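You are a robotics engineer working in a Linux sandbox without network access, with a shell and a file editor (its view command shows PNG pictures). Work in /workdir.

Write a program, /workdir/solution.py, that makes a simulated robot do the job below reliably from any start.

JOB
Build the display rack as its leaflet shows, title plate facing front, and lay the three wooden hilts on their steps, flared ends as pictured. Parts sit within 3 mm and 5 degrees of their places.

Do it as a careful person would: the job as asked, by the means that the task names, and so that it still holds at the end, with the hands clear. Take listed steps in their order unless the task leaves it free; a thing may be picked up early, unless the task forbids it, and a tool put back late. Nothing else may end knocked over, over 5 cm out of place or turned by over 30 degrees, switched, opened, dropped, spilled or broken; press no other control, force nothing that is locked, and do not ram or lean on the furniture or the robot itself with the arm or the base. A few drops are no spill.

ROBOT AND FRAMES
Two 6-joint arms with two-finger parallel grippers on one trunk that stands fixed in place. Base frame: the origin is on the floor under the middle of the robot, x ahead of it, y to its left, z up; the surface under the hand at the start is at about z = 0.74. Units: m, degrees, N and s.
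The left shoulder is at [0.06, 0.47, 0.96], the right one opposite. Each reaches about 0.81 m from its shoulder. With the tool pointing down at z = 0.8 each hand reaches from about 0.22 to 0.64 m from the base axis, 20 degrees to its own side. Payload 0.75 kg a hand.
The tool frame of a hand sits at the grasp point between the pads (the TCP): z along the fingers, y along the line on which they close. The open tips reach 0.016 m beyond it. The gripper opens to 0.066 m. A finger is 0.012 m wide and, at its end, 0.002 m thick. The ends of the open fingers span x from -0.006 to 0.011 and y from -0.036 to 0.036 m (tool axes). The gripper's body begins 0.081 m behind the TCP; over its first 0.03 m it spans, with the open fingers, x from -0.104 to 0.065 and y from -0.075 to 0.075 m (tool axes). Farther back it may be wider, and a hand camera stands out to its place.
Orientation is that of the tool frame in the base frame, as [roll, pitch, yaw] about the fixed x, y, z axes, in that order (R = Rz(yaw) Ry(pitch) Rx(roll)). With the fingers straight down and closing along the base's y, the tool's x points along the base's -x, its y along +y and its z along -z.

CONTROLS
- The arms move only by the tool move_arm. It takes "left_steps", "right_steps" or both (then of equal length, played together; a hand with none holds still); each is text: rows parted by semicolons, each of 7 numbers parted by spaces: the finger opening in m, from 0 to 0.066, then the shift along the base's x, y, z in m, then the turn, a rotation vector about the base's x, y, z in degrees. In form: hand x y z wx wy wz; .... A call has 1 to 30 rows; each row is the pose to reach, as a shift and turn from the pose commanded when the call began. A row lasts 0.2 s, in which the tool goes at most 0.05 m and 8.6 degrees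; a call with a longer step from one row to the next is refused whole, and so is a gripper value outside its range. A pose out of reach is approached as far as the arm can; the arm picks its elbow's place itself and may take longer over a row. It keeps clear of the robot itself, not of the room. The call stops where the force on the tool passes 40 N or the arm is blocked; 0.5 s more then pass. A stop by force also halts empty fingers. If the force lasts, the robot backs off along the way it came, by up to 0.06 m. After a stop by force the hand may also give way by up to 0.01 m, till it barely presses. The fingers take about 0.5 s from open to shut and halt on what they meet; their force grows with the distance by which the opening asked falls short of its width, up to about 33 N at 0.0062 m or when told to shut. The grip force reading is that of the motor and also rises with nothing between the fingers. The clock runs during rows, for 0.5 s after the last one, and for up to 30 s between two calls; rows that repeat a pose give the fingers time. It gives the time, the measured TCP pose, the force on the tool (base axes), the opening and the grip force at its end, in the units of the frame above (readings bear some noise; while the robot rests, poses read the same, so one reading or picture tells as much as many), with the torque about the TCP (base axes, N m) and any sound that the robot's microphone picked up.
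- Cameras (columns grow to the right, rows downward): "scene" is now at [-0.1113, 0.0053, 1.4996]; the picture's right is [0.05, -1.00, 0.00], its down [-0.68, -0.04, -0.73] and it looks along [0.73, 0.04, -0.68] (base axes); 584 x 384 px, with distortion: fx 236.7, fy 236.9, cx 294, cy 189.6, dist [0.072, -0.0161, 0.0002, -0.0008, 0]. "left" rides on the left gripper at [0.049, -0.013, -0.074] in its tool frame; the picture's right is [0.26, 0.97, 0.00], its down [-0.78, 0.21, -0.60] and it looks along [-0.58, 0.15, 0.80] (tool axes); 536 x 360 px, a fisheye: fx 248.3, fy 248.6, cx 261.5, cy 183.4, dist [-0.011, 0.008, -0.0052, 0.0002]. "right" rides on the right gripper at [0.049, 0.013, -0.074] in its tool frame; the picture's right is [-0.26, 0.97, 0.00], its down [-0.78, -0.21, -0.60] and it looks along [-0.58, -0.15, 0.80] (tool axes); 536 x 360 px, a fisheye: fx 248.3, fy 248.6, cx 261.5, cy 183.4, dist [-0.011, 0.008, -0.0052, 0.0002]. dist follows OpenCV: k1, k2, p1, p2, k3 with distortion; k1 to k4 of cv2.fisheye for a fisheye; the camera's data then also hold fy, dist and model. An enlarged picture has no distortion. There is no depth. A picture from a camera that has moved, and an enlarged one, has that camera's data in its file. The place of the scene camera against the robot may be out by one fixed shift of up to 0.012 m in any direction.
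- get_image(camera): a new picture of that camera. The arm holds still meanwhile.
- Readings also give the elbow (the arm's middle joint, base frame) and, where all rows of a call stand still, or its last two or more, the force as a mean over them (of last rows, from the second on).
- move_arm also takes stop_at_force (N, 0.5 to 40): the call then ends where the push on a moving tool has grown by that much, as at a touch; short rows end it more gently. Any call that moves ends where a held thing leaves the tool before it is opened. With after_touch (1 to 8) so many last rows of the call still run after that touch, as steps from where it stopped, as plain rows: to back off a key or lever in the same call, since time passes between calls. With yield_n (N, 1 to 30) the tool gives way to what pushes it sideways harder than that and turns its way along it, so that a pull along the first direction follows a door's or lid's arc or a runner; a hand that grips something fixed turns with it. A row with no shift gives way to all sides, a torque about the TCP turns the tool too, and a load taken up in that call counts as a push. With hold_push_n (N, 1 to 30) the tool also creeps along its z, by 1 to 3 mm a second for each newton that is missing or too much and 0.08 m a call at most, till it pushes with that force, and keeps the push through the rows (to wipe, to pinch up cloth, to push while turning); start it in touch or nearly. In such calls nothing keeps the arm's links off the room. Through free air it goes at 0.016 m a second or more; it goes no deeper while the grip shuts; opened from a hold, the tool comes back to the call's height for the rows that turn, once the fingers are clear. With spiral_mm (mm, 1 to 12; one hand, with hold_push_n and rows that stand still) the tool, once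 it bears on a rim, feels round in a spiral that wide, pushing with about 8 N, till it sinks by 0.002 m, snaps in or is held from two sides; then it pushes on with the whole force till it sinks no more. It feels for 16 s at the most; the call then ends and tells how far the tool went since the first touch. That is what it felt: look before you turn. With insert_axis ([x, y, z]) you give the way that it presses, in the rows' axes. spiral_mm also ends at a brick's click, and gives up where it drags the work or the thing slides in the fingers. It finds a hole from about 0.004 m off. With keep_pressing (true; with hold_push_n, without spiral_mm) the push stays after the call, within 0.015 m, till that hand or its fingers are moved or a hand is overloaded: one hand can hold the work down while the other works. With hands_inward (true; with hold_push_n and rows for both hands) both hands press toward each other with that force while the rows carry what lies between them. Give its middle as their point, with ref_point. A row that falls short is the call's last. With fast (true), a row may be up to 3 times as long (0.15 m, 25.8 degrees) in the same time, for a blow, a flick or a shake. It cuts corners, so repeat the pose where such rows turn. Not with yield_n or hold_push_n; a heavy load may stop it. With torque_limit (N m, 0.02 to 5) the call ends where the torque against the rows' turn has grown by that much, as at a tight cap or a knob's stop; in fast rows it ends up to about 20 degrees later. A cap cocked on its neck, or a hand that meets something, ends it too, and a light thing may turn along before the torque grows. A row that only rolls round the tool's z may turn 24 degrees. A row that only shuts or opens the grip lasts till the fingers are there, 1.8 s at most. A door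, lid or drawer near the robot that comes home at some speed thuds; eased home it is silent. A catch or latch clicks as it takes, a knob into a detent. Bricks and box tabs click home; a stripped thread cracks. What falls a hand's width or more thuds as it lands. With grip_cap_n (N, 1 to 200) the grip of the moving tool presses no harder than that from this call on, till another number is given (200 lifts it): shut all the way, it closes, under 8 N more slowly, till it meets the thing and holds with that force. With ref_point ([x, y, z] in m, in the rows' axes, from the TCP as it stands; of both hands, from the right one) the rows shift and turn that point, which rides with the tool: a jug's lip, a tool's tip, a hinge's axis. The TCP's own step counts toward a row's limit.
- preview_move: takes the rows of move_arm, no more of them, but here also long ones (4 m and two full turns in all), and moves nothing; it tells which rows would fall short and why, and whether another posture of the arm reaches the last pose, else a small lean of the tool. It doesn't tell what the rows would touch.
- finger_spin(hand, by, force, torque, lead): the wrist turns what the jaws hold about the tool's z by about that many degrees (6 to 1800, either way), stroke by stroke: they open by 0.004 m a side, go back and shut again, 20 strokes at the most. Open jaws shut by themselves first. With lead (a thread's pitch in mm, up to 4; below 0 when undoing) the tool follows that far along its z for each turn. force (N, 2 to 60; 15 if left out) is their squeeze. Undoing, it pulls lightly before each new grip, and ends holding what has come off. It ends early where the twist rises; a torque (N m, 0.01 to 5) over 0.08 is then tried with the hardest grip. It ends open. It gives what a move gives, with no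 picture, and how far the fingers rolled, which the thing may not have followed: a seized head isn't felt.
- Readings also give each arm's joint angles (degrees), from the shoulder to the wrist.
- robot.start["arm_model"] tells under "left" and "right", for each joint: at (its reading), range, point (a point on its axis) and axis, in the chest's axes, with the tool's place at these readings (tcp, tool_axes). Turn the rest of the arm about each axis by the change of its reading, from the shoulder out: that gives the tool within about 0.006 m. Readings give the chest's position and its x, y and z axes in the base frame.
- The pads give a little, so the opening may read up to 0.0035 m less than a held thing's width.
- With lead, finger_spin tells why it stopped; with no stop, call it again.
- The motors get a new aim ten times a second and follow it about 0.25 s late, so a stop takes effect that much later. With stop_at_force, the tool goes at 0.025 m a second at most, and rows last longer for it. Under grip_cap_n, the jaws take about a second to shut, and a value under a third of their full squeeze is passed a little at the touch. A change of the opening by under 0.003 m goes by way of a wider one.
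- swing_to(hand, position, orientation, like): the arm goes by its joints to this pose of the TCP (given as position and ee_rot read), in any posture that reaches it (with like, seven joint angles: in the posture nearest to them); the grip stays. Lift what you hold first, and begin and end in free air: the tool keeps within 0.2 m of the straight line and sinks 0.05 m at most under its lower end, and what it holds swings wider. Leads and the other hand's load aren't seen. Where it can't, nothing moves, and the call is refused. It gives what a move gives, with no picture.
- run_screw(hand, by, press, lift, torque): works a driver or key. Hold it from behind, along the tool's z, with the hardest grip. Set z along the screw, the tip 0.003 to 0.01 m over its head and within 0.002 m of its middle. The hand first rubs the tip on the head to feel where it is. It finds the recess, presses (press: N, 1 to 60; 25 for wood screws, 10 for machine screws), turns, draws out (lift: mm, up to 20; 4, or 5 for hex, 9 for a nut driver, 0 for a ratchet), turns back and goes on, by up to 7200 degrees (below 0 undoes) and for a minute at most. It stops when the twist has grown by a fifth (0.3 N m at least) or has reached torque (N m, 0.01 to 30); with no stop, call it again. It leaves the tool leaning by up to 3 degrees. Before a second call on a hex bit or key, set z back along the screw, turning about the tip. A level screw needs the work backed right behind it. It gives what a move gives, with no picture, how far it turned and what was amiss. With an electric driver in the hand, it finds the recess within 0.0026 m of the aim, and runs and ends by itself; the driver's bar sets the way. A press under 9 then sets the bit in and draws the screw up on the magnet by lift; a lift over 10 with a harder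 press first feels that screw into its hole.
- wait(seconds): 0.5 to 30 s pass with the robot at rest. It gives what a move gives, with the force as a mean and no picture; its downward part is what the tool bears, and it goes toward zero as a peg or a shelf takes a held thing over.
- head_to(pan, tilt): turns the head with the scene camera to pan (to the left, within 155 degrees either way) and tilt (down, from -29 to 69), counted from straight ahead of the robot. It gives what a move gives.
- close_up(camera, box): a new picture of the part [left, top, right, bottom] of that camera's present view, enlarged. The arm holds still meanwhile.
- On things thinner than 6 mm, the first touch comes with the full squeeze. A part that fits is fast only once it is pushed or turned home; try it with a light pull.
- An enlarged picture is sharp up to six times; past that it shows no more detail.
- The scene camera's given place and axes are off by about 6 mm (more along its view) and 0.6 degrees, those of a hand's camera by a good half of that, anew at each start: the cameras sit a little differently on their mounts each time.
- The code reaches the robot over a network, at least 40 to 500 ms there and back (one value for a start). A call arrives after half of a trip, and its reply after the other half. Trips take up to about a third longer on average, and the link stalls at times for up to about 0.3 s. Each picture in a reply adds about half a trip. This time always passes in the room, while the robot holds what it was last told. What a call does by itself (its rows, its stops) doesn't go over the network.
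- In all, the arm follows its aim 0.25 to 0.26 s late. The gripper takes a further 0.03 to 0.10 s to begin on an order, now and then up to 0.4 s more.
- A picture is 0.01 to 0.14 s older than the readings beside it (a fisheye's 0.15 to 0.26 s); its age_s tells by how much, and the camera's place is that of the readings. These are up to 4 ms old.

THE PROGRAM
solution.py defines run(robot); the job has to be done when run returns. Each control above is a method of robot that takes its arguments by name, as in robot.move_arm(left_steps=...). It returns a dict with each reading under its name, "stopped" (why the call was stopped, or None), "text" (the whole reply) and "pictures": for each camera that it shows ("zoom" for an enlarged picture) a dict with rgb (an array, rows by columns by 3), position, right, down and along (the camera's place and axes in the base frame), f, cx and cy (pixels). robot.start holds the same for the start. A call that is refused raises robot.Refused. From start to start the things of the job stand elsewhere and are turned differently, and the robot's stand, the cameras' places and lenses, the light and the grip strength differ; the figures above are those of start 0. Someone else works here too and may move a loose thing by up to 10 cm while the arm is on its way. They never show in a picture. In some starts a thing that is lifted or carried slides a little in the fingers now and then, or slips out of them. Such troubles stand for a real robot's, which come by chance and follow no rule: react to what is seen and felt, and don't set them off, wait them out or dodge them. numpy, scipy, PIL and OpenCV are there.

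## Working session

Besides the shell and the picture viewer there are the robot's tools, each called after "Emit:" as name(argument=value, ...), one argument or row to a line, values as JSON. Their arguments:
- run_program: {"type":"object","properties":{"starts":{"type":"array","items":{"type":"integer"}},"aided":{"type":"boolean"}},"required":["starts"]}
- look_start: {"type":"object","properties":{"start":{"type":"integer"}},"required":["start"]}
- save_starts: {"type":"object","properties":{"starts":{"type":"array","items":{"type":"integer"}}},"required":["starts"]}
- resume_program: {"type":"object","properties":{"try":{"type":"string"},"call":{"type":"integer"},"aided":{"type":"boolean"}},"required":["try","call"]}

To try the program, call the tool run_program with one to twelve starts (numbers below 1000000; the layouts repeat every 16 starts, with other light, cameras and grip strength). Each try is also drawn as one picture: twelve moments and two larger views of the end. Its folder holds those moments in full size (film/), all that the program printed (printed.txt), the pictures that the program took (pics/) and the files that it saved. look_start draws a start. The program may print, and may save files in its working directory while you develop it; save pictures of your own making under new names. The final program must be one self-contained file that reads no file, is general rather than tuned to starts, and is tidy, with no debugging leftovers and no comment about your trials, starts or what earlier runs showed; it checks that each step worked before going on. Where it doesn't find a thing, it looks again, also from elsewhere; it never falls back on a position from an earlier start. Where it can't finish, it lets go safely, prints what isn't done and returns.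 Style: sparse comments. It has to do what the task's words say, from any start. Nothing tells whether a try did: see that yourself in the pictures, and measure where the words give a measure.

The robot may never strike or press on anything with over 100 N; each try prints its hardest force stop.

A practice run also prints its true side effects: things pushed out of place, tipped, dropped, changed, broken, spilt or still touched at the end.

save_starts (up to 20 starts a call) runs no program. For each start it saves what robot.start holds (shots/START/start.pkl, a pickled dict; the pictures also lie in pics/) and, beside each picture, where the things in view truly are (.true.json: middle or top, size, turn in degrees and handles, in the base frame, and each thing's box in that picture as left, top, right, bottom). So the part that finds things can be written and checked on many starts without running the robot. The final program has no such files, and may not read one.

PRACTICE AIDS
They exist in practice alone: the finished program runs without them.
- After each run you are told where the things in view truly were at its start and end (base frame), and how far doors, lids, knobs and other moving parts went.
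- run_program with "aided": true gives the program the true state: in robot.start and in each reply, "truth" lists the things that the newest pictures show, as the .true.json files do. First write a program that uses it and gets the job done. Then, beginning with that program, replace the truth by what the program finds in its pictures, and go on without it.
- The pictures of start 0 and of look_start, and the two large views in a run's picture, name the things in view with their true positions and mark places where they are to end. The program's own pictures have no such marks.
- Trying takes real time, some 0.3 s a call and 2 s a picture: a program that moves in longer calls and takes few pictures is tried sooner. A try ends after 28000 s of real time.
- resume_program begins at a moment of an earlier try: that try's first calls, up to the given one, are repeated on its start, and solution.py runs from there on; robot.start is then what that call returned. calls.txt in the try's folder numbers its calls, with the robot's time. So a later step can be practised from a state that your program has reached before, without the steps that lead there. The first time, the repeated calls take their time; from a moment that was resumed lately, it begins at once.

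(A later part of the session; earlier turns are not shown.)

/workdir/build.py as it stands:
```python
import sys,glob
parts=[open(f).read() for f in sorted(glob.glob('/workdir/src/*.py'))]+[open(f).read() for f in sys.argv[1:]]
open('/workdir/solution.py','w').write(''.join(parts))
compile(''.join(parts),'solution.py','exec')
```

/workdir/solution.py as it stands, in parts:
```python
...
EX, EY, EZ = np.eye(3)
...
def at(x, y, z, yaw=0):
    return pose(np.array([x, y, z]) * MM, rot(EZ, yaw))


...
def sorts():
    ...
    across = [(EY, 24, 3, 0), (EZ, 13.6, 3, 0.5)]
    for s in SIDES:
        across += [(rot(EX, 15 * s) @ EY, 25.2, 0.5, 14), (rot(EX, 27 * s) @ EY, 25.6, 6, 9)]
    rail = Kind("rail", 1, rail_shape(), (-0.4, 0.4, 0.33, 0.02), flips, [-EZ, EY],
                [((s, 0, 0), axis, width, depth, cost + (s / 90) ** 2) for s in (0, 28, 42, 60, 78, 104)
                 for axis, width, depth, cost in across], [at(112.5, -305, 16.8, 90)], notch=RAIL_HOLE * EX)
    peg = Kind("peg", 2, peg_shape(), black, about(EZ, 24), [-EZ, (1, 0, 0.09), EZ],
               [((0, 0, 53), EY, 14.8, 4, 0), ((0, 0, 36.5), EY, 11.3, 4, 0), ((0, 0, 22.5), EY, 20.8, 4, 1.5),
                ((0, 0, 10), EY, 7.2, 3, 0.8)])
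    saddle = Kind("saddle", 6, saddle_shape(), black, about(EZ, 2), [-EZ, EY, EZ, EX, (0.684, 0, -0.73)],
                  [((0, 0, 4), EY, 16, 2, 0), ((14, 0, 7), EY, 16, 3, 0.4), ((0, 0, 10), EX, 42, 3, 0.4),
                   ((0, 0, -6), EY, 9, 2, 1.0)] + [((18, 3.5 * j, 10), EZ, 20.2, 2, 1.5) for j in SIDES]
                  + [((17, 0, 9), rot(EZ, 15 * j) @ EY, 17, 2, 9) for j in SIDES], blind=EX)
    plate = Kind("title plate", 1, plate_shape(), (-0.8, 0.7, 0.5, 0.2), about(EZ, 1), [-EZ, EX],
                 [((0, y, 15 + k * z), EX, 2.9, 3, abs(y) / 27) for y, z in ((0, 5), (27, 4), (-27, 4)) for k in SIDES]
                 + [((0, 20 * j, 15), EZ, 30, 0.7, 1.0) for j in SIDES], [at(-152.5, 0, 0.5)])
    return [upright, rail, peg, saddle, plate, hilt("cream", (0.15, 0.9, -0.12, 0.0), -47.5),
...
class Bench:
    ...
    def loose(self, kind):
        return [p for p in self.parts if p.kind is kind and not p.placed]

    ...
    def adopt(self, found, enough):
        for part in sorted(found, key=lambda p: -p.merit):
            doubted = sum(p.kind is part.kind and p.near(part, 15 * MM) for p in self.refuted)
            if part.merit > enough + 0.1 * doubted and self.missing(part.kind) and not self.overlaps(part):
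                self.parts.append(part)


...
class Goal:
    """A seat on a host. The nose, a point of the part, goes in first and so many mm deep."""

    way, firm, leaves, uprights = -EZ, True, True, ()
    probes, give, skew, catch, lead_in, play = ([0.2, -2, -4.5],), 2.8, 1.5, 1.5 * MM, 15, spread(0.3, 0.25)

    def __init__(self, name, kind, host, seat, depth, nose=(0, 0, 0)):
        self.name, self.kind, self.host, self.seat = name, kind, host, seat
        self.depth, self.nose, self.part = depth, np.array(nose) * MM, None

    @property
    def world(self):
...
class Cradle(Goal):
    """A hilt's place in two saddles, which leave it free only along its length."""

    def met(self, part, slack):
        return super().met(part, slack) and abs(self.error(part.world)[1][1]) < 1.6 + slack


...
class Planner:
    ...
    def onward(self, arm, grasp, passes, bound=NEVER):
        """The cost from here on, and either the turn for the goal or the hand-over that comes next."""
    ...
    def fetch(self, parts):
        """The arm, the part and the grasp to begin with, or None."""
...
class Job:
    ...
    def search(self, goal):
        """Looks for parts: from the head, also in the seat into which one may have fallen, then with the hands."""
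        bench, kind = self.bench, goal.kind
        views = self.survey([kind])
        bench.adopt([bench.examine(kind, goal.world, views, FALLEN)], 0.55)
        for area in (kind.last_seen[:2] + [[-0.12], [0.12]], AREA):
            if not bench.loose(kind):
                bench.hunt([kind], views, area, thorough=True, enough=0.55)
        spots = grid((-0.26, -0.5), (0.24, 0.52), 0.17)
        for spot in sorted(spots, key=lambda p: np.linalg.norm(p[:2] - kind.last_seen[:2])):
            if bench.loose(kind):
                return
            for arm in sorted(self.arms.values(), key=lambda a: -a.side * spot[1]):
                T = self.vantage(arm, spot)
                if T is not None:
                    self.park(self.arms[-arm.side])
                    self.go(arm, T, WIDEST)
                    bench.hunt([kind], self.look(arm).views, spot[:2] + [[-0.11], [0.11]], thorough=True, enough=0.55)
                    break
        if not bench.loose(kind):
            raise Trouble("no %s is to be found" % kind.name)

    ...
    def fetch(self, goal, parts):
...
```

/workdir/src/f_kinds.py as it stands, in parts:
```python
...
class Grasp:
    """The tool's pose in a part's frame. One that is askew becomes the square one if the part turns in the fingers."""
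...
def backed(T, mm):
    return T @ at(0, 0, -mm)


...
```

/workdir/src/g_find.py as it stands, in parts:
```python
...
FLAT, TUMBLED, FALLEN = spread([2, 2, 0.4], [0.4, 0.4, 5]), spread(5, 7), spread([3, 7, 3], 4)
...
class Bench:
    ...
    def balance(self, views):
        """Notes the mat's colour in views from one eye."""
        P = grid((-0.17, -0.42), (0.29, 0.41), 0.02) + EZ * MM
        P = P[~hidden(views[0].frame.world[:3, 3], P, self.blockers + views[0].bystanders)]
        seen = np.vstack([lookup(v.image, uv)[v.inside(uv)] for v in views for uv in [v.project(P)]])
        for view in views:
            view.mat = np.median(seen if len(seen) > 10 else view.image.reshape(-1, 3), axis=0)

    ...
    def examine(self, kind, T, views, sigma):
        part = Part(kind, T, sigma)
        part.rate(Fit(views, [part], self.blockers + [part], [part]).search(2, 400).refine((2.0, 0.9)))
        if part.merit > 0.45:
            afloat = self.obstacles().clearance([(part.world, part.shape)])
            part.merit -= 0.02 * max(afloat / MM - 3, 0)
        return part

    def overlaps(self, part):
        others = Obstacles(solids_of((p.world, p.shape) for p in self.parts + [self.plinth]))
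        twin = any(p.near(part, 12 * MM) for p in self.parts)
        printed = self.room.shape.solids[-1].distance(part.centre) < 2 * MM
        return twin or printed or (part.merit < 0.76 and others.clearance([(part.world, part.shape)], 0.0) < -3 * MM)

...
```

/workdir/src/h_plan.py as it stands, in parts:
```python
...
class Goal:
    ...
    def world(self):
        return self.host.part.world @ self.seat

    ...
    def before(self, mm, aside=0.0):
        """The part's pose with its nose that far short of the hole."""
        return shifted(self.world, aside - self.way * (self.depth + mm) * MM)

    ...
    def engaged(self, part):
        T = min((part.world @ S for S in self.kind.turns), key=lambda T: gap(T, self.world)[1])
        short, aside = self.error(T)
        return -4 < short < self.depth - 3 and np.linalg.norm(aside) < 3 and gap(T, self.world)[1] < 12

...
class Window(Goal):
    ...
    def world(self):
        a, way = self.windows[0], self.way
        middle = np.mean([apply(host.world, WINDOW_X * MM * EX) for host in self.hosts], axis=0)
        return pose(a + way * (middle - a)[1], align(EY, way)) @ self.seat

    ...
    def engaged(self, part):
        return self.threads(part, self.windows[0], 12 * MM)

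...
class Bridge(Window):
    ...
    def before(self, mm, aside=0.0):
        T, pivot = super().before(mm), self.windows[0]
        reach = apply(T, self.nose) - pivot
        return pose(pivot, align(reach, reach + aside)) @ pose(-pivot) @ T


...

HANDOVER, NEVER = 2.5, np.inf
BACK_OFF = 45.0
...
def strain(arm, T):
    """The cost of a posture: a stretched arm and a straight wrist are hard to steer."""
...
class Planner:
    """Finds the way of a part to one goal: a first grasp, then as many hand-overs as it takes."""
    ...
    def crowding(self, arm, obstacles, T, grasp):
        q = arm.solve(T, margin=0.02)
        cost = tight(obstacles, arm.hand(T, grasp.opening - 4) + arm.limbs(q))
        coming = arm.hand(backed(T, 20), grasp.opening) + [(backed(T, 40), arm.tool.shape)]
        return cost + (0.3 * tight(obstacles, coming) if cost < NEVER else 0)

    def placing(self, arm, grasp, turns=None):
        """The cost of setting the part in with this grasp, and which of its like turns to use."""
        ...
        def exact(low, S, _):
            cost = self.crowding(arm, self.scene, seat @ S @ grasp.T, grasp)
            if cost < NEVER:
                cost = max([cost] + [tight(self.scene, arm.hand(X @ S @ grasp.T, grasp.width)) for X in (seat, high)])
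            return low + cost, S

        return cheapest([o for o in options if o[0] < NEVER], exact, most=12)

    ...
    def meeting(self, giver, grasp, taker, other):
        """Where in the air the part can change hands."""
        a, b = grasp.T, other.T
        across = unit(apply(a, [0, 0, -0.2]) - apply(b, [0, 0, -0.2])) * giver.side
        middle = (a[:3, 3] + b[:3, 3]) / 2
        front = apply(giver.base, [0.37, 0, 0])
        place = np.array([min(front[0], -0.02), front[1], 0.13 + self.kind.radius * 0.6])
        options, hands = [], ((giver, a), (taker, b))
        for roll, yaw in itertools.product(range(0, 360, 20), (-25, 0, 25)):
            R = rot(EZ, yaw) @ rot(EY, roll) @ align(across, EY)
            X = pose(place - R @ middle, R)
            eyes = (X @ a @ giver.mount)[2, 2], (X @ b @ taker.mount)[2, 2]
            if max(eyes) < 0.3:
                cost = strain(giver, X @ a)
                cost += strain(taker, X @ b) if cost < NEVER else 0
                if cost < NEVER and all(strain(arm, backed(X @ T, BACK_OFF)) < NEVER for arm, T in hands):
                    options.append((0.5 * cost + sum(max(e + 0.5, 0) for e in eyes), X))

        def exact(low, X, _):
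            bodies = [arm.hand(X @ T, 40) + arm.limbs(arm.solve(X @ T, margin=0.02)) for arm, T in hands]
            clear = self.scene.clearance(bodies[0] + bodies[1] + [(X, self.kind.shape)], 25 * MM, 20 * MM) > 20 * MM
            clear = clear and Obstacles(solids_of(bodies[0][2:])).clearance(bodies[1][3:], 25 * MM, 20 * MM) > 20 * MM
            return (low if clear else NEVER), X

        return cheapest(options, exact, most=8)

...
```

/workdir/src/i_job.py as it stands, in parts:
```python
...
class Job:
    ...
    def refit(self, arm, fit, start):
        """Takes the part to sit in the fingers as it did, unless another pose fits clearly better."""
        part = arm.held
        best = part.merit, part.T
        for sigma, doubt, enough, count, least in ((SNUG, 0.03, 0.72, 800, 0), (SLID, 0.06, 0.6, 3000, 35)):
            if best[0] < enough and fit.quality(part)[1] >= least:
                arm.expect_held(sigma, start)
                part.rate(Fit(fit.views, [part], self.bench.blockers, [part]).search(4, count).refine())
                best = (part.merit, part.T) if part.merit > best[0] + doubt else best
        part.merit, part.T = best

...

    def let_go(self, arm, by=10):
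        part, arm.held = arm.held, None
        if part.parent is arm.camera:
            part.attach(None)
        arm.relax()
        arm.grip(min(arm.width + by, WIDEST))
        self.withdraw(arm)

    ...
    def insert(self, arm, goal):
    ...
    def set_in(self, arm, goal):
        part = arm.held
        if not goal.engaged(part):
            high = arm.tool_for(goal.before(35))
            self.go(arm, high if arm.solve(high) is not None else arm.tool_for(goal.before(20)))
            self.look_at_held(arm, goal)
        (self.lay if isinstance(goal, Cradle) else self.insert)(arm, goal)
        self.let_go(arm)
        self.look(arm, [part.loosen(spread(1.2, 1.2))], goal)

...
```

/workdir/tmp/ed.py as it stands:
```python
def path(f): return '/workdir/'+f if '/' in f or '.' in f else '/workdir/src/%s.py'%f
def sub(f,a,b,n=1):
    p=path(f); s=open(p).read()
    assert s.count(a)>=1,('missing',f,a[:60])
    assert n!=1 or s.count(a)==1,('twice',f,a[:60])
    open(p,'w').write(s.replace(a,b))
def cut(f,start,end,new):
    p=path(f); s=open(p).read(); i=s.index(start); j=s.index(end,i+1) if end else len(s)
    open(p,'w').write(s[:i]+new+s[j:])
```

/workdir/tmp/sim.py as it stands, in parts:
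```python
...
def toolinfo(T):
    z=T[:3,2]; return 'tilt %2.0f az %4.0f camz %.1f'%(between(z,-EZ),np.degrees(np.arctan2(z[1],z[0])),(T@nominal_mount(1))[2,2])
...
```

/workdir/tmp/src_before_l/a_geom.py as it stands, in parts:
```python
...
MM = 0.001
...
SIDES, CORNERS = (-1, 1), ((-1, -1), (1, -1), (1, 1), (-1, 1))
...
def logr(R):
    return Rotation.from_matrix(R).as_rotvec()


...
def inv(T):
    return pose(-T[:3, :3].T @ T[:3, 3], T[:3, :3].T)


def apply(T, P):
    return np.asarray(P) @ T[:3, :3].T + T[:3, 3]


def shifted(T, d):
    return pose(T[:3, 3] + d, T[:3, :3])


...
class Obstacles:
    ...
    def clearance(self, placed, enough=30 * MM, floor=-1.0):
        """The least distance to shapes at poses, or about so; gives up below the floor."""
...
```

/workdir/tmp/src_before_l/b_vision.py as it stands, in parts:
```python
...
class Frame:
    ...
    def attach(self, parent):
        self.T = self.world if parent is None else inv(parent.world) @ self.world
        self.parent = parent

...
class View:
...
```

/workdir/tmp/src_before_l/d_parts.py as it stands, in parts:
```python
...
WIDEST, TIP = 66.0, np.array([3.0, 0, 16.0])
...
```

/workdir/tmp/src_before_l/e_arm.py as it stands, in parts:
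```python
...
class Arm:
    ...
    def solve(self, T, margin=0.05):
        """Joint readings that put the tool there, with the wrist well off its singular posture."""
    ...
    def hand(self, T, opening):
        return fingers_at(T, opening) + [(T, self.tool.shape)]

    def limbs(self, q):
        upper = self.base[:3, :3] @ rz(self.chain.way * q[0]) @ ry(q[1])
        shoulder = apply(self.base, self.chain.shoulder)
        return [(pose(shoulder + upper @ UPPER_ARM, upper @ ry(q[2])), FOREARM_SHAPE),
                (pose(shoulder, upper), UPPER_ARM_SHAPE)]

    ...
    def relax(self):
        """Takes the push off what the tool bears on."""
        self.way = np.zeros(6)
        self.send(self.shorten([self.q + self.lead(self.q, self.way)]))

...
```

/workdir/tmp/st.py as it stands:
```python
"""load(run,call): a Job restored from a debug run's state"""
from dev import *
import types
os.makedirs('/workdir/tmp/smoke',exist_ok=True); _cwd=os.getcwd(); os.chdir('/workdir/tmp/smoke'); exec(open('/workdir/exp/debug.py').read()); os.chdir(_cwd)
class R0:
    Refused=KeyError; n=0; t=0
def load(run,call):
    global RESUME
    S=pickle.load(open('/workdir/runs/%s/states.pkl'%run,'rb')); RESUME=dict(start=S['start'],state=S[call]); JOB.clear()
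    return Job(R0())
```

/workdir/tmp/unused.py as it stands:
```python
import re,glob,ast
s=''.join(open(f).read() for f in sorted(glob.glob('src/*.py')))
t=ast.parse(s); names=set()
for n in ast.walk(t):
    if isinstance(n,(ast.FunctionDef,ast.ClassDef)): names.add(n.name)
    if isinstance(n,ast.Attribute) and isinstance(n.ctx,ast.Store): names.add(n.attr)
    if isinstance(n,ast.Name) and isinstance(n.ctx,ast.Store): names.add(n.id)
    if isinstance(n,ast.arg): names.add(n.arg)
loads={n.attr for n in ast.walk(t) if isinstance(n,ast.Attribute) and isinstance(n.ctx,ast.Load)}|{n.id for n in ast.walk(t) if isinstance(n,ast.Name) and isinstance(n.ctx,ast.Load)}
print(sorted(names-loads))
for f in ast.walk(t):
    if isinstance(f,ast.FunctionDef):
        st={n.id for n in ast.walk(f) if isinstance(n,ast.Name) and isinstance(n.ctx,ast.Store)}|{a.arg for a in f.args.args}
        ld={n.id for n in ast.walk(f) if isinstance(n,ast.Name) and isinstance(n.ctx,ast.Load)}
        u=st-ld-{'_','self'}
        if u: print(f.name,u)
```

```bash
cd /workdir; cat > tmp/t8.py <<'E'
import sys,re,time; sys.path.insert(0,'tmp')
from st import *
for run,n in(('033_start9',496),('033_start25',612)):
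 j=load(run,n); g=j.goals[4]; P=Planner(j.bench,j.arms,g); print(run)
 for arm in j.arms.values():
  for gr in g.kind.grasps:
   for S in g.kind.turns:
    T=g.world@S@gr.T; q=arm.solve(T,0.02)
    if q is None: continue
    room=P.scene.clearance(arm.hand(T,gr.width))*1000
    if room<-0.6: continue
    sight=apply(inv(T@arm.mount),apply(g.world,g.nose))
    print(arm.name,'%.1f'%P.placing(arm,gr,[S])[0],(apply(gr.T,TIP*MM)*1000).round()[2],toolinfo(T),np.degrees(q).round(),'room %.1f open %.1f limbs %.0f'%(room,P.scene.clearance(arm.hand(T,gr.opening-4))*1000,P.scene.clearance(arm.limbs(q))*1000),'view',(sight[:2]/sight[2]).round(2),'high %.1f back %.1f'%(strain(arm,g.before(16)@S@gr.T),strain(arm,backed(T,30))),'coming %.1f'%(1000*P.scene.clearance(arm.hand(backed(T, 20), gr.opening))))
E
./py tmp/t8.py | cut -c1-200; grep -n "def room_shape" -A14 src/d_parts.py; grep -n "def peg_shape" -A8 src/d_parts.py
```

```text
033_start9
left inf 52.0 tilt 75 az  -60 camz -0.8 [ 26.  62.  55. 105.  35.  65.] room 0.9 open -1.5 limbs 30 view [-0.04  0.13] high 0.9 back 0.6 coming 9.0
left inf 52.0 tilt 75 az  -45 camz -0.8 [ 31.  58.  65. 142.  23.  36.] room -0.1 open -3.2 limbs 30 view [-0.04  0.13] high 1.1 back 0.7 coming 8.4
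left inf 51.0 tilt 60 az  -60 camz -0.9 [ 27.  61.  47.  63.  33. 106.] room 0.3 open -2.2 limbs 30 view [-0.03  0.04] high 1.1 back 0.7 coming 11.7
left inf 51.0 tilt 60 az  -60 camz 0.1 [ 27.  61.  46.  61.  33. -72.] room 0.3 open -2.2 limbs 30 view [ 0.21 -0.7 ] high 1.2 back 0.8 coming 11.7
left inf 52.0 tilt 75 az  -60 camz 0.4 [  26.   62.   55.  104.   35. -114.] room 1.0 open -1.5 limbs 30 view [ 0.26 -0.77] high 0.9 back 0.6 coming 12.4
left inf 52.0 tilt 75 az  -45 camz 0.4 [  31.   57.   65.  141.   22. -143.] room -0.1 open -3.2 limbs 30 view [ 0.26 -0.77] high 1.1 back 0.7 coming 8.4
left inf 52.0 tilt 75 az  -30 camz 0.4 [  36.   57.   66. -160.   20.  166.] room -0.5 open -4.2 limbs 30 view [ 0.26 -0.77] high 1.5 back 1.6 coming 3.3
left inf 53.0 tilt 90 az  -60 camz 0.6 [  25.   68.   54.  128.   47. -135.] room 1.9 open -0.6 limbs 30 view [ 0.31 -0.81] high 1.2 back 1.0 coming 13.7
left inf 53.0 tilt 90 az  -45 camz 0.6 [  31.   63.   65.  158.   41. -160.] room 0.7 open -2.9 limbs 30 view [ 0.31 -0.81] high 0.7 back 0.6 coming 8.9
left inf 53.0 tilt 90 az  -30 camz 0.6 [  37.   62.   66. -169.   40.  175.] room 0.0 open -4.3 limbs 27 view [ 0.31 -0.81] high 2.8 back 4.1 coming 3.9
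left inf 34.0 tilt 60 az  -60 camz -0.9 [ 27.  63.  47.  66.  32. 103.] room 1.2 open -1.3 limbs 30 view [-0.01 -0.  ] high 1.2 back 0.8 coming 10.7
left inf 34.0 tilt 60 az  -45 camz -0.9 [ 31.  58.  57.  67.  13. 111.] room 0.6 open -2.9 limbs 30 view [-0.01 -0.  ] high 1.7 back 2.0 coming 7.2
left inf 34.0 tilt 45 az  -45 camz -1.0 [ 32.  63.  38.  16.  36. 161.] room 0.4 open -3.2 limbs 30 view [ 0.01 -0.07] high 2.0 back 0.9 coming 5.1
left inf 34.0 tilt 45 az  -45 camz -0.2 [ 32.  64.  34.  15.  38. -18.] room 0.1 open -3.4 limbs 30 view [ 0.13 -0.47] high 2.9 back 1.0 coming 4.8
left inf 34.0 tilt 60 az  -60 camz 0.1 [ 27.  63.  46.  64.  32. -74.] room 1.3 open -1.2 limbs 30 view [ 0.16 -0.52] high 1.3 back 0.8 coming 10.8
left inf 34.0 tilt 60 az  -45 camz 0.1 [ 31.  58.  56.  62.  14. -64.] room 0.7 open -2.9 limbs 30 view [ 0.16 -0.52] high 1.6 back 2.0 coming 7.2
left 57.9 35.0 tilt 75 az  -60 camz 0.4 [  26.   64.   54.  106.   35. -116.] room 1.9 open -0.6 limbs 30 view [ 0.19 -0.55] high 1.0 back 0.7 coming 12.8
left inf 35.0 tilt 75 az  -45 camz 0.4 [  31.   59.   64.  143.   23. -145.] room 1.2 open -2.3 limbs 30 view [ 0.19 -0.55] high 1.1 back 0.7 coming 9.1
left inf 35.0 tilt 75 az  -30 camz 0.4 [  36.   59.   65. -161.   21.  167.] room 1.1 open -3.2 limbs 30 view [ 0.19 -0.55] high 1.4 back 1.7 coming 4.6
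left inf 36.0 tilt 90 az  -45 camz 0.6 [  31.   66.   63.  159.   42. -160.] room 2.0 open -1.6 limbs 25 view [ 0.22 -0.54] high 0.8 back 0.7 coming 8.0
left inf 36.0 tilt 90 az  -30 camz 0.6 [  37.   65.   65. -169.   41.  175.] room 1.6 open -2.7 limbs 18 view [ 0.22 -0.54] high 3.1 back 4.3 coming 5.5
033_start25
left 5.2 52.0 tilt 75 az  -59 camz -0.8 [ 26.  61.  58. 108.  35.  61.] room 2.9 open 0.6 limbs 30 view [-0.1   0.12] high 0.8 back 0.6 coming 10.2
left inf 52.0 tilt 75 az  -44 camz -0.8 [ 31.  56.  67. 145.  24.  31.] room 1.8 open -1.0 limbs 30 view [-0.1   0.12] high 1.0 back 0.6 coming 9.2
left 11.2 51.0 tilt 60 az  -59 camz -0.9 [ 27.  59.  51.  66.  32. 102.] room 2.5 open -0.0 limbs 30 view [-0.09  0.03] high 1.0 back 0.7 coming 13.8
left inf 51.0 tilt 60 az  -44 camz -0.9 [ 31.  55.  60.  65.  13. 110.] room 1.6 open -1.9 limbs 30 view [-0.09  0.03] high 1.7 back 2.1 coming 8.6
left 29.9 50.0 tilt 45 az  -59 camz -1.0 [ 28.  66.  27.  29.  49. 138.] room 2.2 open -0.3 limbs 30 view [-0.07 -0.06] high 9.7 back 1.2 coming 10.7
left inf 50.0 tilt 45 az  -44 camz -1.0 [ 32.  59.  41.  16.  36. 160.] room 1.3 open -2.2 limbs 30 view [-0.07 -0.06] high 1.5 back 0.8 coming 8.5
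left inf 50.0 tilt 45 az  -29 camz -1.0 [  36.   59.   43.   -8.   34. -167.] room 0.6 open -3.1 limbs 30 view [-0.07 -0.06] high 1.9 back 1.1 coming 5.4
left inf 50.0 tilt 45 az  -59 camz -0.2 [ 29.  69.  22.  28.  52. -39.] room 2.3 open -0.3 limbs 30 view [ 0.09 -0.67] high inf back 1.4 coming 10.7
left inf 50.0 tilt 45 az  -44 camz -0.1 [ 32.  61.  38.  14.  38. -19.] room 1.3 open -2.2 limbs 30 view [ 0.09 -0.67] high 2.0 back 0.9 coming 8.6
left inf 50.0 tilt 45 az  -29 camz -0.1 [36. 60. 40. -8. 36. 13.] room 0.5 open -3.1 limbs 30 view [ 0.09 -0.67] high 1.7 back 0.8 coming 5.4
left inf 50.0 tilt 46 az  -14 camz -0.1 [ 40.  65.  30. -25.  46.  38.] room -0.6 open -3.8 limbs 30 view [ 0.09 -0.67] high 5.8 back 1.1 coming 3.6
left inf 51.0 tilt 60 az  -59 camz 0.1 [ 27.  59.  49.  64.  32. -76.] room 2.6 open 0.0 limbs 30 view [ 0.14 -0.77] high 1.0 back 0.7 coming 13.8
left inf 51.0 tilt 60 az  -44 camz 0.1 [ 31.  55.  59.  60.  13. -65.] room 1.6 open -1.9 limbs 30 view [ 0.14 -0.77] high 1.6 back 2.1 coming 8.6
left inf 51.0 tilt 60 az  -29 camz 0.1 [ 36.  54.  60. -48.   9.  53.] room 1.3 open -2.3 limbs 30 view [ 0.14 -0.77] high 2.5 back inf coming 5.0
left inf 52.0 tilt 75 az  -59 camz 0.4 [  26.   60.   58.  107.   35. -119.] room 2.9 open 0.7 limbs 30 view [ 0.18 -0.87] high 0.8 back 0.6 coming 15.2
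left inf 52.0 tilt 75 az  -44 camz 0.4 [  31.   56.   67.  144.   23. -148.] room 1.8 open -1.0 limbs 30 view [ 0.18 -0.87] high 1.0 back 0.6 coming 10.0
left inf 52.0 tilt 75 az  -30 camz 0.4 [  37.   56.   68. -159.   21.  164.] room 1.8 open -2.2 limbs 30 view [ 0.18 -0.87] high 1.3 back 1.1 coming 5.1
left inf 53.0 tilt 90 az  -60 camz 0.6 [  25.   66.   57.  130.   47. -139.] room 3.6 open 1.6 limbs 23 view [ 0.22 -0.92] high 1.0 back 0.9 coming 16.3
left inf 53.0 tilt 90 az  -45 camz 0.6 [  31.   62.   67.  160.   42. -163.] room 2.9 open -0.6 limbs 12 view [ 0.22 -0.92] high 0.6 back 0.7 coming 10.4
left inf 53.0 tilt 90 az  -30 camz 0.6 [  37.   62.   68. -168.   42.  173.] room 2.3 open -2.0 limbs 11 view [ 0.22 -0.92] high 1.9 back 2.6 coming 5.9
left 4.1 34.0 tilt 60 az  -59 camz -0.9 [27. 61. 50. 68. 31. 99.] room 3.6 open 1.1 limbs 30 view [-0.07 -0.02] high 1.0 back 0.7 coming 11.6
left 42.8 34.0 tilt 60 az  -44 camz -0.9 [ 31.  56.  60.  72.  13. 103.] room 3.0 open -0.5 limbs 30 view [-0.07 -0.02] high 1.9 back 2.2 coming 8.7
left 9.6 34.0 tilt 45 az  -59 camz -1.0 [ 28.  67.  29.  30.  47. 137.] room 3.3 open 0.8 limbs 30 view [-0.05 -0.09] high 6.0 back 1.2 coming 10.1
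left inf 34.0 tilt 45 az  -44 camz -1.0 [ 32.  61.  42.  16.  34. 159.] room 2.8 open -0.8 limbs 30 view [-0.05 -0.09] high 1.5 back 0.8 coming 6.5
left inf 34.0 tilt 45 az  -29 camz -1.0 [  36.   60.   43.   -9.   32. -166.] room 0.0 open -3.7 limbs 30 view [-0.05 -0.09] high 1.8 back 1.1 coming 2.5
left inf 34.0 tilt 45 az  -44 camz -0.1 [ 32.  62.  39.  15.  36. -20.] room 2.2 open -1.2 limbs 30 view [ 0.07 -0.52] high 1.8 back 0.9 coming 6.5
left 5.6 34.0 tilt 60 az  -59 camz 0.1 [ 27.  61.  49.  66.  31. -79.] room 3.7 open 1.1 limbs 30 view [ 0.09 -0.58] high 1.1 back 0.7 coming 12.2
left 39.0 34.0 tilt 60 az  -44 camz 0.1 [ 31.  56.  59.  67.  13. -71.] room 3.1 open -0.5 limbs 30 view [ 0.09 -0.58] high 1.8 back 2.2 coming 8.7
left 5.8 35.0 tilt 75 az  -59 camz 0.4 [  26.   62.   57.  109.   35. -121.] room 4.3 open 1.8 limbs 30 view [ 0.11 -0.61] high 0.9 back 0.6 coming 13.8
left 13.0 35.0 tilt 75 az  -44 camz 0.4 [  31.   58.   66.  146.   24. -150.] room 3.6 open 0.0 limbs 30 view [ 0.11 -0.61] high 1.0 back 0.6 coming 10.7
left inf 35.0 tilt 75 az  -30 camz 0.4 [  37.   58.   67. -160.   22.  165.] room 3.5 open -0.9 limbs 30 view [ 0.11 -0.61] high 1.2 back 1.2 coming 6.3
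left 8.5 36.0 tilt 90 az  -45 camz 0.6 [  31.   64.   65.  160.   43. -163.] room 4.4 open 0.8 limbs 8 view [ 0.13 -0.62] high 0.7 back 0.7 coming 8.3
left 47.9 36.0 tilt 90 az  -30 camz 0.6 [  37.   64.   67. -168.   43.  173.] room 4.0 open -0.3 limbs -1 view [ 0.13 -0.62] high 2.0 back 2.8 coming 7.6
34:def room_shape():
35-    s = Shape().block((-400, 900), (-1000, 1000), (-200, TABLE))
36-    s.block((-400, 900), (505, 1000), (TABLE, 70))
37-    return s.solid([(x, y, z) for x, z in ((148, 0), (250, 330), (330, 0)) for y in (-222, 163)])
38-
39-
40-def plinth_shape():
41-    s = Shape(1).box((-97.3, 97.3), (-150, 150), (0, PLINTH_TOP), 1.0)
42-    for j in SIDES:
43-        s.slot(SLOT_X, j * SLOT_Y, PLINTH_TOP, 80.6, 12.6)
44-    return s.slot(PLATE_X, 0, PLINTH_TOP, 4.0, 81.2)
45-
46-
47-def tenon(s, half, width, depth):
48-    s.slab([(-half, -depth), (half, -depth), (half, 0), (-half, 0)], width, 0.4, skip=(2,))
70:def peg_shape():
71-    p = [(0, 0), (0, 3.6), (20.2, 3.6), (20.2, 10.4), (24.7, 10.4), (29.5, 5.65), (43.4, 5.65), (49, 7.4),
72-         (58.4, 7.4), (60, 6.5), (60, 0)]
73-    return Shape(1).turned(p, creases=(4,), body=[p[:3], p[3:6], p[5:7], p[6:]])
74-
75-
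76-def rail_shape():
77-    s = Shape().faceted([(i * (114 + d), j * (12 - d), k * (6.8 - d))
78-                         for i, j, k, d in itertools.product(SIDES, SIDES, SIDES, (0, 2))], 0.5)
```

```bash
cd /workdir; cp -r src tmp/src_before_m; cat > tmp/e.py <<'E'
from ed import *
sub('i_job','''    def let_go(self, arm, by=10):
        part, arm.held = arm.held, None
        if part.parent is arm.camera:
            part.attach(None)
        arm.relax()
''','''    def let_go(self, arm, by=10, bearing=True):
        part, arm.held = arm.held, None
        if part.parent is arm.camera:
            part.attach(None)
        if bearing:
            arm.relax()
''')
sub('i_job','''        part = arm.held
        if not goal.engaged(part):
            high''','''        part, laid = arm.held, isinstance(goal, Cradle)
        if not goal.engaged(part):
            high''')
sub('i_job','''        (self.lay if isinstance(goal, Cradle) else self.insert)(arm, goal)
        self.let_go(arm)
''','''        (self.lay if laid else self.insert)(arm, goal)
        self.let_go(arm, bearing=not laid)
''')
sub('h_plan','min(front[0], -0.02), front[1]','np.clip(front[0], -0.15, -0.02), front[1]')
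sub('h_plan','''            cost = self.crowding(arm, self.scene, seat @ S @ grasp.T, grasp)
            if cost < NEVER:
''','''            cost = self.crowding(arm, self.scene, seat @ S @ grasp.T, grasp)
            if cost > GRAZE:
                narrow = Grasp(grasp.T, grasp.width - 5)
                cost = min(cost, GRAZE + self.crowding(arm, self.scene, seat @ S @ grasp.T, narrow))
            if cost < NEVER:
''')
sub('h_plan','HANDOVER, NEVER = 2.5, np.inf','HANDOVER, GRAZE, NEVER = 2.5, 14.0, np.inf')
E
./py tmp/e.py; ./py build.py; cat > tmp/t9.py <<'E'
import sys,re,time,glob; sys.path.insert(0,'tmp')
from st import *
from PIL import Image
j=load('033_start9',878); b=j.bench; g=j.goals[-1]; a=j.arms[-1]; b.parts.remove(a.held); a.held=None
def pic(n):
    d=json.load(open('runs/033_start9/pics/%d_zoom.json'%n)); d['rgb']=np.array(Image.open('runs/033_start9/pics/%d_zoom.png'%n).convert('RGB')); return d
ns=[int(f.split('/')[-1][:-10]) for f in glob.glob('runs/033_start9/pics/*_zoom.json')]
ns=sorted(n for n in ns if 905<n<945 and pic(n)['position'][2]>1.4); print([(n,round(pic(n)['f'])) for n in ns])
f=min(pic(n)['f'] for n in ns); V=[View(pic(n),b.head) for n in ns if pic(n)['f']<f*1.05]; b.balance(V); print(len(V))
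for d in [(0,0,0)]+[(9*i,6*k,4) for i,k in CORNERS]+[(9,0,4),(-9,0,4)]:
    for sg in (FALLEN,TUMBLED):
        t=time.time(); p=b.examine(g.kind,shifted(g.world,np.array(d)*MM),V,sg); print(d,'%.2f'%p.merit,(p.centre*1000).round(),b.overlaps(p),'%.1fs'%(time.time()-t))
E
./py tmp/t9.py
```

```text
[(907, 1286), (911, 1286), (915, 1286), (919, 1286), (923, 1286), (927, 1286), (931, 1286), (935, 1286), (939, 1286), (943, 1286)]
10
(0, 0, 0) 0.24 [ 65.   1. 134.] True 0.4s
(0, 0, 0) 0.19 [ 68.   2. 122.] True 0.3s
(-9, -6, 4) 0.18 [ 56.   3. 141.] False 0.3s
(-9, -6, 4) 0.19 [ 57.   3. 140.] False 0.3s
(9, -6, 4) 0.14 [ 76.   5. 131.] True 0.3s
(9, -6, 4) 0.16 [ 69.   4. 139.] True 0.3s
(9, 6, 4) 0.14 [ 77.   5. 131.] True 0.3s
(9, 6, 4) 0.15 [ 78.   5. 130.] True 0.3s
(-9, 6, 4) 0.19 [ 56.   3. 141.] False 0.3s
(-9, 6, 4) 0.14 [ 58.   3. 146.] False 0.3s
(9, 0, 4) 0.14 [ 77.   5. 133.] True 0.3s
(9, 0, 4) 0.20 [ 64.   1. 138.] True 0.3s
(-9, 0, 4) 0.19 [ 57.   3. 140.] False 0.3s
(-9, 0, 4) 0.17 [ 57.   3. 144.] False 0.3s
```

```bash
cd /workdir; sed -i 's/905<n<945/955<n<990/' tmp/t9.py; ./py tmp/t9.py
```

```text
[(957, 1010), (958, 1009), (959, 1010), (960, 1009), (961, 1010), (962, 1010)]
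6
(0, 0, 0) 0.36 [ 66.   4. 134.] True 0.2s
(0, 0, 0) 0.38 [ 66.   4. 133.] True 0.2s
(-9, -6, 4) 0.35 [ 36.   1. 154.] False 0.2s
(-9, -6, 4) 0.35 [ 33.   1. 157.] False 0.2s
(9, -6, 4) 0.76 [ 73.  -6. 140.] False 0.2s
(9, -6, 4) 0.75 [ 73.  -6. 140.] False 0.2s
(9, 6, 4) 0.74 [ 73.  -6. 140.] False 0.2s
(9, 6, 4) 0.53 [ 91.  -0. 127.] True 0.2s
(-9, 6, 4) 0.34 [ 37.   1. 157.] False 0.2s
(-9, 6, 4) 0.36 [ 36.   1. 157.] False 0.2s
(9, 0, 4) 0.75 [ 73.  -6. 140.] False 0.2s
(9, 0, 4) 0.48 [ 86.   1. 131.] True 0.2s
(-9, 0, 4) 0.35 [ 37.   1. 153.] False 0.2s
(-9, 0, 4) 0.36 [ 34.   1. 159.] False 0.2s
```

```bash
cd /workdir; cat > tmp/e.py <<'E'
from ed import *
sub('i_job','''[bench.examine(kind, goal.world, views, FALLEN)], 0.55)''','''[bench.examine(kind, at(*d) @ goal.world, views, FALLEN) for d in goal.perches], 0.55)''')
sub('h_plan','way, firm, leaves, uprights = -EZ, True, True, ()','way, firm, leaves, uprights, perches = -EZ, True, True, (), [(0, 0, 0)]')
sub('h_plan','''which leave it free only along its length."""

''','''which leave it free only along its length. It may lodge on their horns."""

    perches = [(0, 0, 0), (-9, 0, 4), (9, 0, 4)]

''')
E
./py tmp/e.py; ./py build.py; awk 'length>120' solution.py | wc -l; cat >> tmp/t9.py <<'E'
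b.adopt([b.examine(g.kind,at(*d)@g.world,V,FALLEN) for d in g.perches],0.55)
arm,part,gr=Planner(b,j.arms,g).fetch(b.loose(g.kind)); print(arm.name,part.centre,toolinfo(part.world@gr.T))
j=load('033_start9',468); g=j.goals[4]; arm=j.arms[1]; P=Planner(j.bench,j.arms,g); print(P.onward(arm,Grasp(inv(arm.held.world)@arm.tool.world,arm.width+1),1))
j=load('033_start9',454); g=j.goals[4]; arm,part,gr=Planner(j.bench,j.arms,g).fetch(j.bench.loose(g.kind)); print(arm.name,part.centre,toolinfo(part.world@gr.T))
E
(SMOKE=1 ./py tmp/sim.py 3 > tmp/smoke0.txt 2>&1 &); ./py tmp/t9.py | tail -6; ./py tmp/sim.py 9 2>&1 | cut -c1-420; cut -c1-200 tmp/smoke0.txt
```

```text
0
(9, 0, 4) 0.48 [ 86.   1. 131.] True 0.2s
(-9, 0, 4) 0.35 [ 37.   1. 153.] False 0.2s
(-9, 0, 4) 0.36 [ 34.   1. 159.] False 0.2s
right [ 0.07 -0.01  0.14] tilt 75 az    7 camz -0.1
(inf, None)
left [-0.11  0.2   0.03] tilt 75 az   -8 camz 0.4
== layout 9
right upright     4.1s  79 L[tilt 45 az    0 camz -0.2 bend 51 w19 p[43  0 69]] R[tilt 34 az   24 camz -0.7 bend 72 w19 p[-49   0  14]] -> tilt 45 az   -0 camz -1.0 bend 1.15 wrist 0.61 room 8.8
left upright      1.1s  40 L[tilt 45 az   -0 camz -0.2 bend 58 w19 p[-14   0  24]] -> tilt 45 az   -0 camz -0.2 bend 0.42 wrist 0.90 room 18.7
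rail             28.3s 213 RAKE tilt 44 az   12 camz -0.2 [ 169. -279.   14.] bend [31, 50] room 10.4 PUT [ 158. -362.    7.] R[tilt 21 az   -4 camz -0.9 bend 28 w25 p[-79  -1   2]] L[tilt 80 az  -96 camz -0.7 bend 74 w24 p[-28   0   0]] R[tilt 60 az   97 camz -0.9 bend 63 w26 p[27  1 -2]] -> tilt 38 az   50 camz -0.5 bend 0.64 wrist 0.72 room 9.1 R[tilt 38 az   50 camz -0.5 bend 44 w26 p[-58  -1  -2]] -> tilt 39 az 
e_arm.py:161: UserWarning: Gimbal lock detected. Setting third angle to zero since it is not possible to uniquely determine all angles.
right peg         6.6s  80 L[tilt 45 az   41 camz -1.0 bend 92 w15 p[ 0 -1 52]] R[tilt 66 az   97 camz 0.2 bend 69 w11 p[ 1  1 36]] -> tilt 90 az   60 camz 0.6 bend 0.96 wrist 0.98 room 2.0
left peg          2.9s  51 L[tilt 75 az   -8 camz 0.4 bend 102 w11 p[ 0  1 36]] -> tilt 75 az  -60 camz 0.4 bend 0.75 wrist 0.60 room 0.7
right saddle 3    2.2s  42 R[tilt 45 az   20 camz -1.0 bend 68 w16 p[14  0  7]] -> tilt 45 az    0 camz -1.0 bend 0.66 wrist 0.80 room 3.1
right saddle 2    2.3s  72 L[tilt  0 az   51 camz -0.8 bend 64 w20 p[-18   5  10]] R[tilt 46 az   97 camz -0.6 bend 57 w16 p[14  0  7]] -> tilt 30 az    0 camz -1.0 bend 0.70 wrist 0.94 room 3.1
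right saddle 1    1.2s  51 R[tilt 30 az   92 camz -1.0 bend 25 w16 p[-14   0   7]] -> tilt 30 az    0 camz -1.0 bend 1.02 wrist 0.78 room 3.0
left saddle 3     9.4s 121 L[tilt 18 az  -81 camz -0.9 bend 80 w16 p[0 0 5]] R[tilt 53 az   89 camz -0.7 bend 72 w20 p[-19  -4  10]] L[tilt 85 az  -68 camz -0.5 bend 94 w16 p[14  0  7]] -> tilt 75 az    0 camz 0.4 bend 0.47 wrist 0.81 room 3.1
left saddle 2     4.2s  50 L[tilt 45 az  -29 camz -1.0 bend 30 w22 p[-14   0   7]] -> tilt 45 az    0 camz -1.0 bend 0.45 wrist 0.94 room 3.0
left saddle 1     5.6s 113 L[tilt 45 az   36 camz -0.2 bend 64 w22 p[-17   4  10]] R[tilt 67 az   84 camz -0.8 bend 81 w42 p[ 0  0 10]] L[tilt 55 az -102 camz -0.6 bend 59 w16 p[-14   0   7]] -> tilt 45 az    0 camz -1.0 bend 0.63 wrist 0.85 room 3.2
title plate       2.3s  50 R[tilt 30 az   90 camz -1.0 bend 60 w3 p[ 0 27 19]] -> tilt 30 az   90 camz -1.0 bend 0.59 wrist 1.00 room 6.0
cream hilt        1.4s  31 R[tilt 15 az   90 camz -0.9 bend 68 w33 p[ 6  0 -5]] -> tilt 33 az   28 camz -0.7 bend 0.79 wrist 0.68 room 19.9
red hilt          1.7s  27 R[tilt 33 az   66 camz -0.9 bend 59 w33 p[ 5  1 -6]] -> tilt 41 az   49 camz -0.8 bend 0.63 wrist 0.65 room 5.0
brown hilt        1.9s  26 R[tilt 15 az   90 camz -0.9 bend 91 w33 p[ 4  0 22]] -> tilt 47 az   21 camz -0.5 bend 0.48 wrist 0.67 room 2.4
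review []
sim 1074.8000000000006 calls 470 looks 164
== layout 3
right upright     7.9s  77 L[tilt 30 az    0 camz -0.4 bend 60 w19 p[42  0 69]] R[tilt 18 az   42 camz -0.8 bend 67 w19 p[-49   0  14]] -> tilt 45 az   -0 camz -1.0 bend 1.12 wrist 0.71 room 8.8
left upright      3.9s  40 L[tilt 30 az    0 camz -0.4 bend 62 w19 p[ 8  0 37]] -> tilt 30 az   -0 camz -0.4 bend 0.69 wrist 0.93 room 30.0
rail             18.5s 110 R[tilt 45 az   86 camz -0.2 bend 31 w24 p[-78   0   0]] -> tilt 43 az   90 camz -0.2 bend 0.48 wrist 1.19 room 30.0 R[tilt 43 az   90 camz -0.2 bend 34 w24 p[-104    0    0]
<string>:14: UserWarning: Gimbal lock detected. Setting third angle to zero since it is not possible to uniquely determine all angles.
right peg         8.1s  78 L[tilt 45 az   51 camz -1.0 bend 101 w15 p[ 0  1 52]] R[tilt 73 az  108 camz 0.3 bend 73 w11 p[ 0 -1 36]] -> tilt 90 az   60 camz 0.6 bend 1.15 wrist 0.98 room 2.0
left peg          5.4s  48 L[tilt 45 az   56 camz -1.0 bend 98 w11 p[ 1  0 36]] -> tilt 45 az  -75 camz -1.0 bend 0.75 wrist 0.87 room 2.0
right saddle 3    7.0s  93 L[tilt 30 az   45 camz -1.0 bend 114 w20 p[19  4 10]] R[tilt 56 az   97 camz -0.7 bend 83 w16 p[-14   0   7]] -> tilt 45 az   -0 camz -1.0 bend 0.69 wrist 0.87 room 3.1
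right saddle 2    4.4s  31 R[tilt 30 az   39 camz -1.0 bend 45 w16 p[14  0  7]] -> tilt 30 az   -0 camz -1.0 bend 0.72 wrist 0.98 room 3.1
right saddle 1    5.6s  85 L[tilt 15 az  -86 camz -0.9 bend 63 w16 p[14  0  7]] R[tilt 32 az  101 camz -1.0 bend 64 w16 p[-14   0   7]] -> tilt 45 az   -0 camz -1.0 bend 1.18 wrist 0.74 room 3.1
left saddle 3     4.0s  56 L[tilt 38 az  -62 camz -1.0 bend 113 w16 p[-14   0   7]] -> tilt 45 az    0 camz -1.0 bend 0.81 wrist 0.80 room 3.1
left saddle 2     3.9s  33 L[tilt 30 az   35 camz -1.0 bend 36 w16 p[14  0  7]] -> tilt 30 az    0 camz -1.0 bend 0.67 wrist 0.98 room 3.0
left saddle 1     4.4s  37 L[tilt 15 az   -9 camz -0.6 bend 67 w16 p[-14   0   7]] -> tilt 15 az    0 camz -0.6 bend 0.63 wrist 1.16 room 3.3
title plate       4.0s  40 L[tilt 15 az  -90 camz -0.9 bend 58 w3 p[ 0  0 20]] -> tilt 15 az  -90 camz -0.9 bend 0.62 wrist 1.13 room 7.9
cream hilt        4.7s  31 R[tilt 30 az   90 camz -1.0 bend 83 w33 p[ 5  0 -6]] -> tilt 33 az   66 camz -0.9 bend 0.77 wrist 0.73 room 12.6
```

```bash
cd /workdir; cat > tmp/t10.py <<'E'
import sys,re,time; sys.path.insert(0,'tmp')
from st import *
for n in(468,511,542):
  j=load('033_start9',n); g=j.goals[4]; arm=j.arms[1]; P=Planner(j.bench,j.arms,g); gr=Grasp(inv(arm.held.world)@arm.tool.world,arm.width+1); print(n,(g.world[:3,3]*1000).round(1),[(u.part.world[:3,3]*1000).round(1) for u in j.goals[:3]],[np.degrees(logr(u.part.world[:3,:3])).round(1) for u in j.goals[:2]])
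  for S in g.kind.turns:
    T=g.world@S@gr.T; q=arm.solve(T,0.02)
    if q is None: continue
    room=P.scene.clearance(arm.hand(T,gr.width))*1000
    if room<-2: continue
    sight=apply(inv(T@arm.mount),apply(g.world,g.nose))
    print(arm.name,'%.1f'%P.placing(arm,gr,[S])[0],(apply(gr.T,TIP*MM)*1000).round(),toolinfo(T),np.degrees(q).round(),'room %.1f narrow %.1f open %.1f'%(room,P.scene.clearance(arm.hand(T,gr.opening-9))*1000,P.scene.clearance(arm.hand(T,gr.opening-4))*1000),'view',(sight[:2]/sight[2]).round(2),'high %.1f back %.1f'%(strain(arm,g.before(16)@S@gr.T),strain(arm,backed(T,30))))
E
./py tmp/t10.py; tail -4 tmp/smoke0.txt | cut -c1-100
```

```text
468 [60.5 90.7 50.7] [array([ 14. , -69.7,  19.1]), array([13.7, 70.7, 19. ]), array([60.8, -0.2, 64.5])] [array([-0.5, -0. ,  0.2]), array([-0.5, -0.1,  0. ])]
left inf [ 5. -2. 35.] tilt 77 az  -60 camz 0.4 [  26.   65.   54.  108.   36. -117.] room 0.4 narrow -0.8 open -2.1 view [ 0.21 -0.54] high 1.0 back 0.7
left inf [ 5. -2. 35.] tilt 77 az  -45 camz 0.4 [  31.   60.   64.  145.   25. -146.] room -0.2 narrow -2.0 open -3.8 view [ 0.21 -0.54] high 1.0 back 0.6
left inf [ 5. -2. 35.] tilt 77 az  -30 camz 0.4 [  36.   59.   65. -163.   23.  170.] room -0.2 narrow -2.4 open -4.6 view [ 0.21 -0.54] high 1.6 back 2.4
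511 [60.5 90.7 50.7] [array([ 14. , -69.7,  19.1]), array([13.7, 70.7, 19. ]), array([60.8, -0.2, 64.5])] [array([-0.5, -0. ,  0.2]), array([-0.5, -0.1,  0. ])]
left 26.3 [ 4.  0. 36.] tilt 77 az  -60 camz 0.4 [  26.   64.   55.  110.   36. -119.] room 1.4 narrow 0.1 open -1.1 view [ 0.2  -0.55] high 1.0 back 0.7
left inf [ 4.  0. 36.] tilt 77 az  -45 camz 0.4 [  31.   60.   65.  147.   25. -149.] room 0.6 narrow -1.2 open -3.0 view [ 0.2  -0.55] high 1.0 back 0.6
left inf [ 4.  0. 36.] tilt 77 az  -30 camz 0.4 [  37.   59.   66. -162.   23.  168.] room 0.4 narrow -1.7 open -3.9 view [ 0.2  -0.55] high 1.4 back 1.9
542 [60.5 90.7 50.7] [array([ 14. , -69.7,  19.1]), array([13.7, 70.7, 19. ]), array([60.8, -0.2, 64.5])] [array([-0.5, -0. ,  0.2]), array([-0.5, -0.1,  0. ])]
left inf [ 6.  0. 36.] tilt 77 az  -60 camz 0.4 [  26.   65.   54.  109.   36. -118.] room -0.5 narrow -1.8 open -3.1 view [ 0.2  -0.55] high 1.0 back 0.7
left inf [ 6.  0. 36.] tilt 77 az  -45 camz 0.4 [  31.   60.   64.  146.   25. -148.] room -1.0 narrow -2.8 open -4.6 view [ 0.2  -0.55] high 1.0 back 0.6
left inf [ 6.  0. 36.] tilt 77 az  -30 camz 0.4 [  37.   60.   65. -162.   23.  168.] room -0.7 narrow -2.9 open -5.1 view [ 0.2  -0.55] high 1.4 back 1.9
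left saddle 1     4.4s  37 L[tilt 15 az   -9 camz -0.6 bend 67 w16 p[-14   0   7]] -> tilt 15 az    
title plate       4.0s  40 L[tilt 15 az  -90 camz -0.9 bend 58 w3 p[ 0  0 20]] -> tilt 15 az  -90 ca
cream hilt        4.7s  31 R[tilt 30 az   90 camz -1.0 bend 83 w33 p[ 5  0 -6]] -> tilt 33 az   66 c
red hilt          5.0s  27 R[tilt 30 az   90 camz -1.0 bend 59 w33 p[ 5  0 -6]] -> tilt 41 az   49 c
```

```bash
cd /workdir; cat > tmp/e.py <<'E'
from ed import *
sub('f_kinds','''((0, 0, 10), EY, 7.2, 3, 0.8)])''','''((0, 0, 10), EY, 7.2, 3, 0.8), ((0, 0, 36.5), EY, 11.3, 2, 5)])''')
E
./py tmp/e.py; ./py build.py; awk 'length>120' solution.py | wc -l; ./py tmp/unused.py; cat > tmp/t10.py <<'E'
import sys,re,time; sys.path.insert(0,'tmp')
from st import *
j=load('033_start9',454); g=j.goals[4]; P=Planner(j.bench,j.arms,g); arm,part,gr=P.fetch(j.bench.loose(g.kind)); print(arm.name,part.centre,toolinfo(part.world@gr.T),gr.cost,P.placing(arm,gr)[0])
E
(STOP='left peg' ./py tmp/sim.py 2 13 2>&1 | grep peg | cut -c1-220 > tmp/sa.txt &) ; ./py tmp/t10.py; tail -3 tmp/smoke0.txt | cut -c1-100; sleep 25; cat tmp/sa.txt; grep -n "open(\|pickle\|imwrite\|^import\|^from" solution.py; head -20 solution.py
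```

```text
0
['_', '__len__', 'run']
stage {'parts'}
bars {'T'}
met {'slack', 'part'}
left [-0.11  0.2   0.03] tilt 75 az   -8 camz 0.4 5 12.063037413622048
brown hilt        5.4s  27 R[tilt 45 az   90 camz -1.0 bend 103 w33 p[ 4  0 -7]] -> tilt 52 az   63 
review []
sim 839.5000000000006 calls <function Wrap.__getattr__.<locals>.f at 0x7fef9e2b63e0> looks <function
6:import contextlib
7:import copy
8:import functools
9:import itertools
11:import cv2
12:import numpy as np
13:from scipy.spatial import ConvexHull
14:from scipy.spatial.transform import Rotation
1599:    def reopen(self):
2619:        part = goal.reopen()
"""Builds the display rack and lays the three hilts on it.

Every part is found by fitting the edges of its model to the pictures. The same fits, on things that stand still,
tell where the hands truly are. A planner picks the arm, the grasp and any hand-overs for each step of the leaflet.
"""
import contextlib
import copy
import functools
import itertools

import cv2
import numpy as np
from scipy.spatial import ConvexHull
from scipy.spatial.transform import Rotation

MM = 0.001
EX, EY, EZ = np.eye(3)
SIDES, CORNERS = (-1, 1), ((-1, -1), (1, -1), (1, 1), (-1, 1))
```

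```bash
cd /workdir; sleep 12; cat tmp/sa.txt; cp solution.py tmp/final_a.py; cp -r src tmp/src_final_a
```

```text
right peg         6.8s  93 L[tilt 45 az -163 camz -1.0 bend 111 w15 p[ 0 -1 52]] R[tilt 71 az   29 camz -0.3 bend 99 w11 p[ 0  1 36]] -> tilt 60 az   90 camz -0.9 bend 1.61 wrist 1.03 room 5.8
left peg          1.9s  52 L[tilt 45 az   43 camz -1.0 bend 86 w11 p[ 1  0 36]] -> tilt 45 az  -90 camz -1.0 bend 1.10 wrist 0.76 room 5.0
right peg         7.2s  79 L[tilt 45 az   94 camz -1.0 bend 104 w15 p[ 1  0 52]] R[tilt 70 az  105 camz 0.3 bend 84 w11 p[-1  0 36]] -> tilt 90 az   60 camz 0.6 bend 1.60 wrist 1.16 room 2.0
left peg          2.3s  47 L[tilt 45 az   63 camz -1.0 bend 87 w11 p[-1  0 36]] -> tilt 45 az  -90 camz -1.0 bend 1.16 wrist 0.90 room 5.0
```

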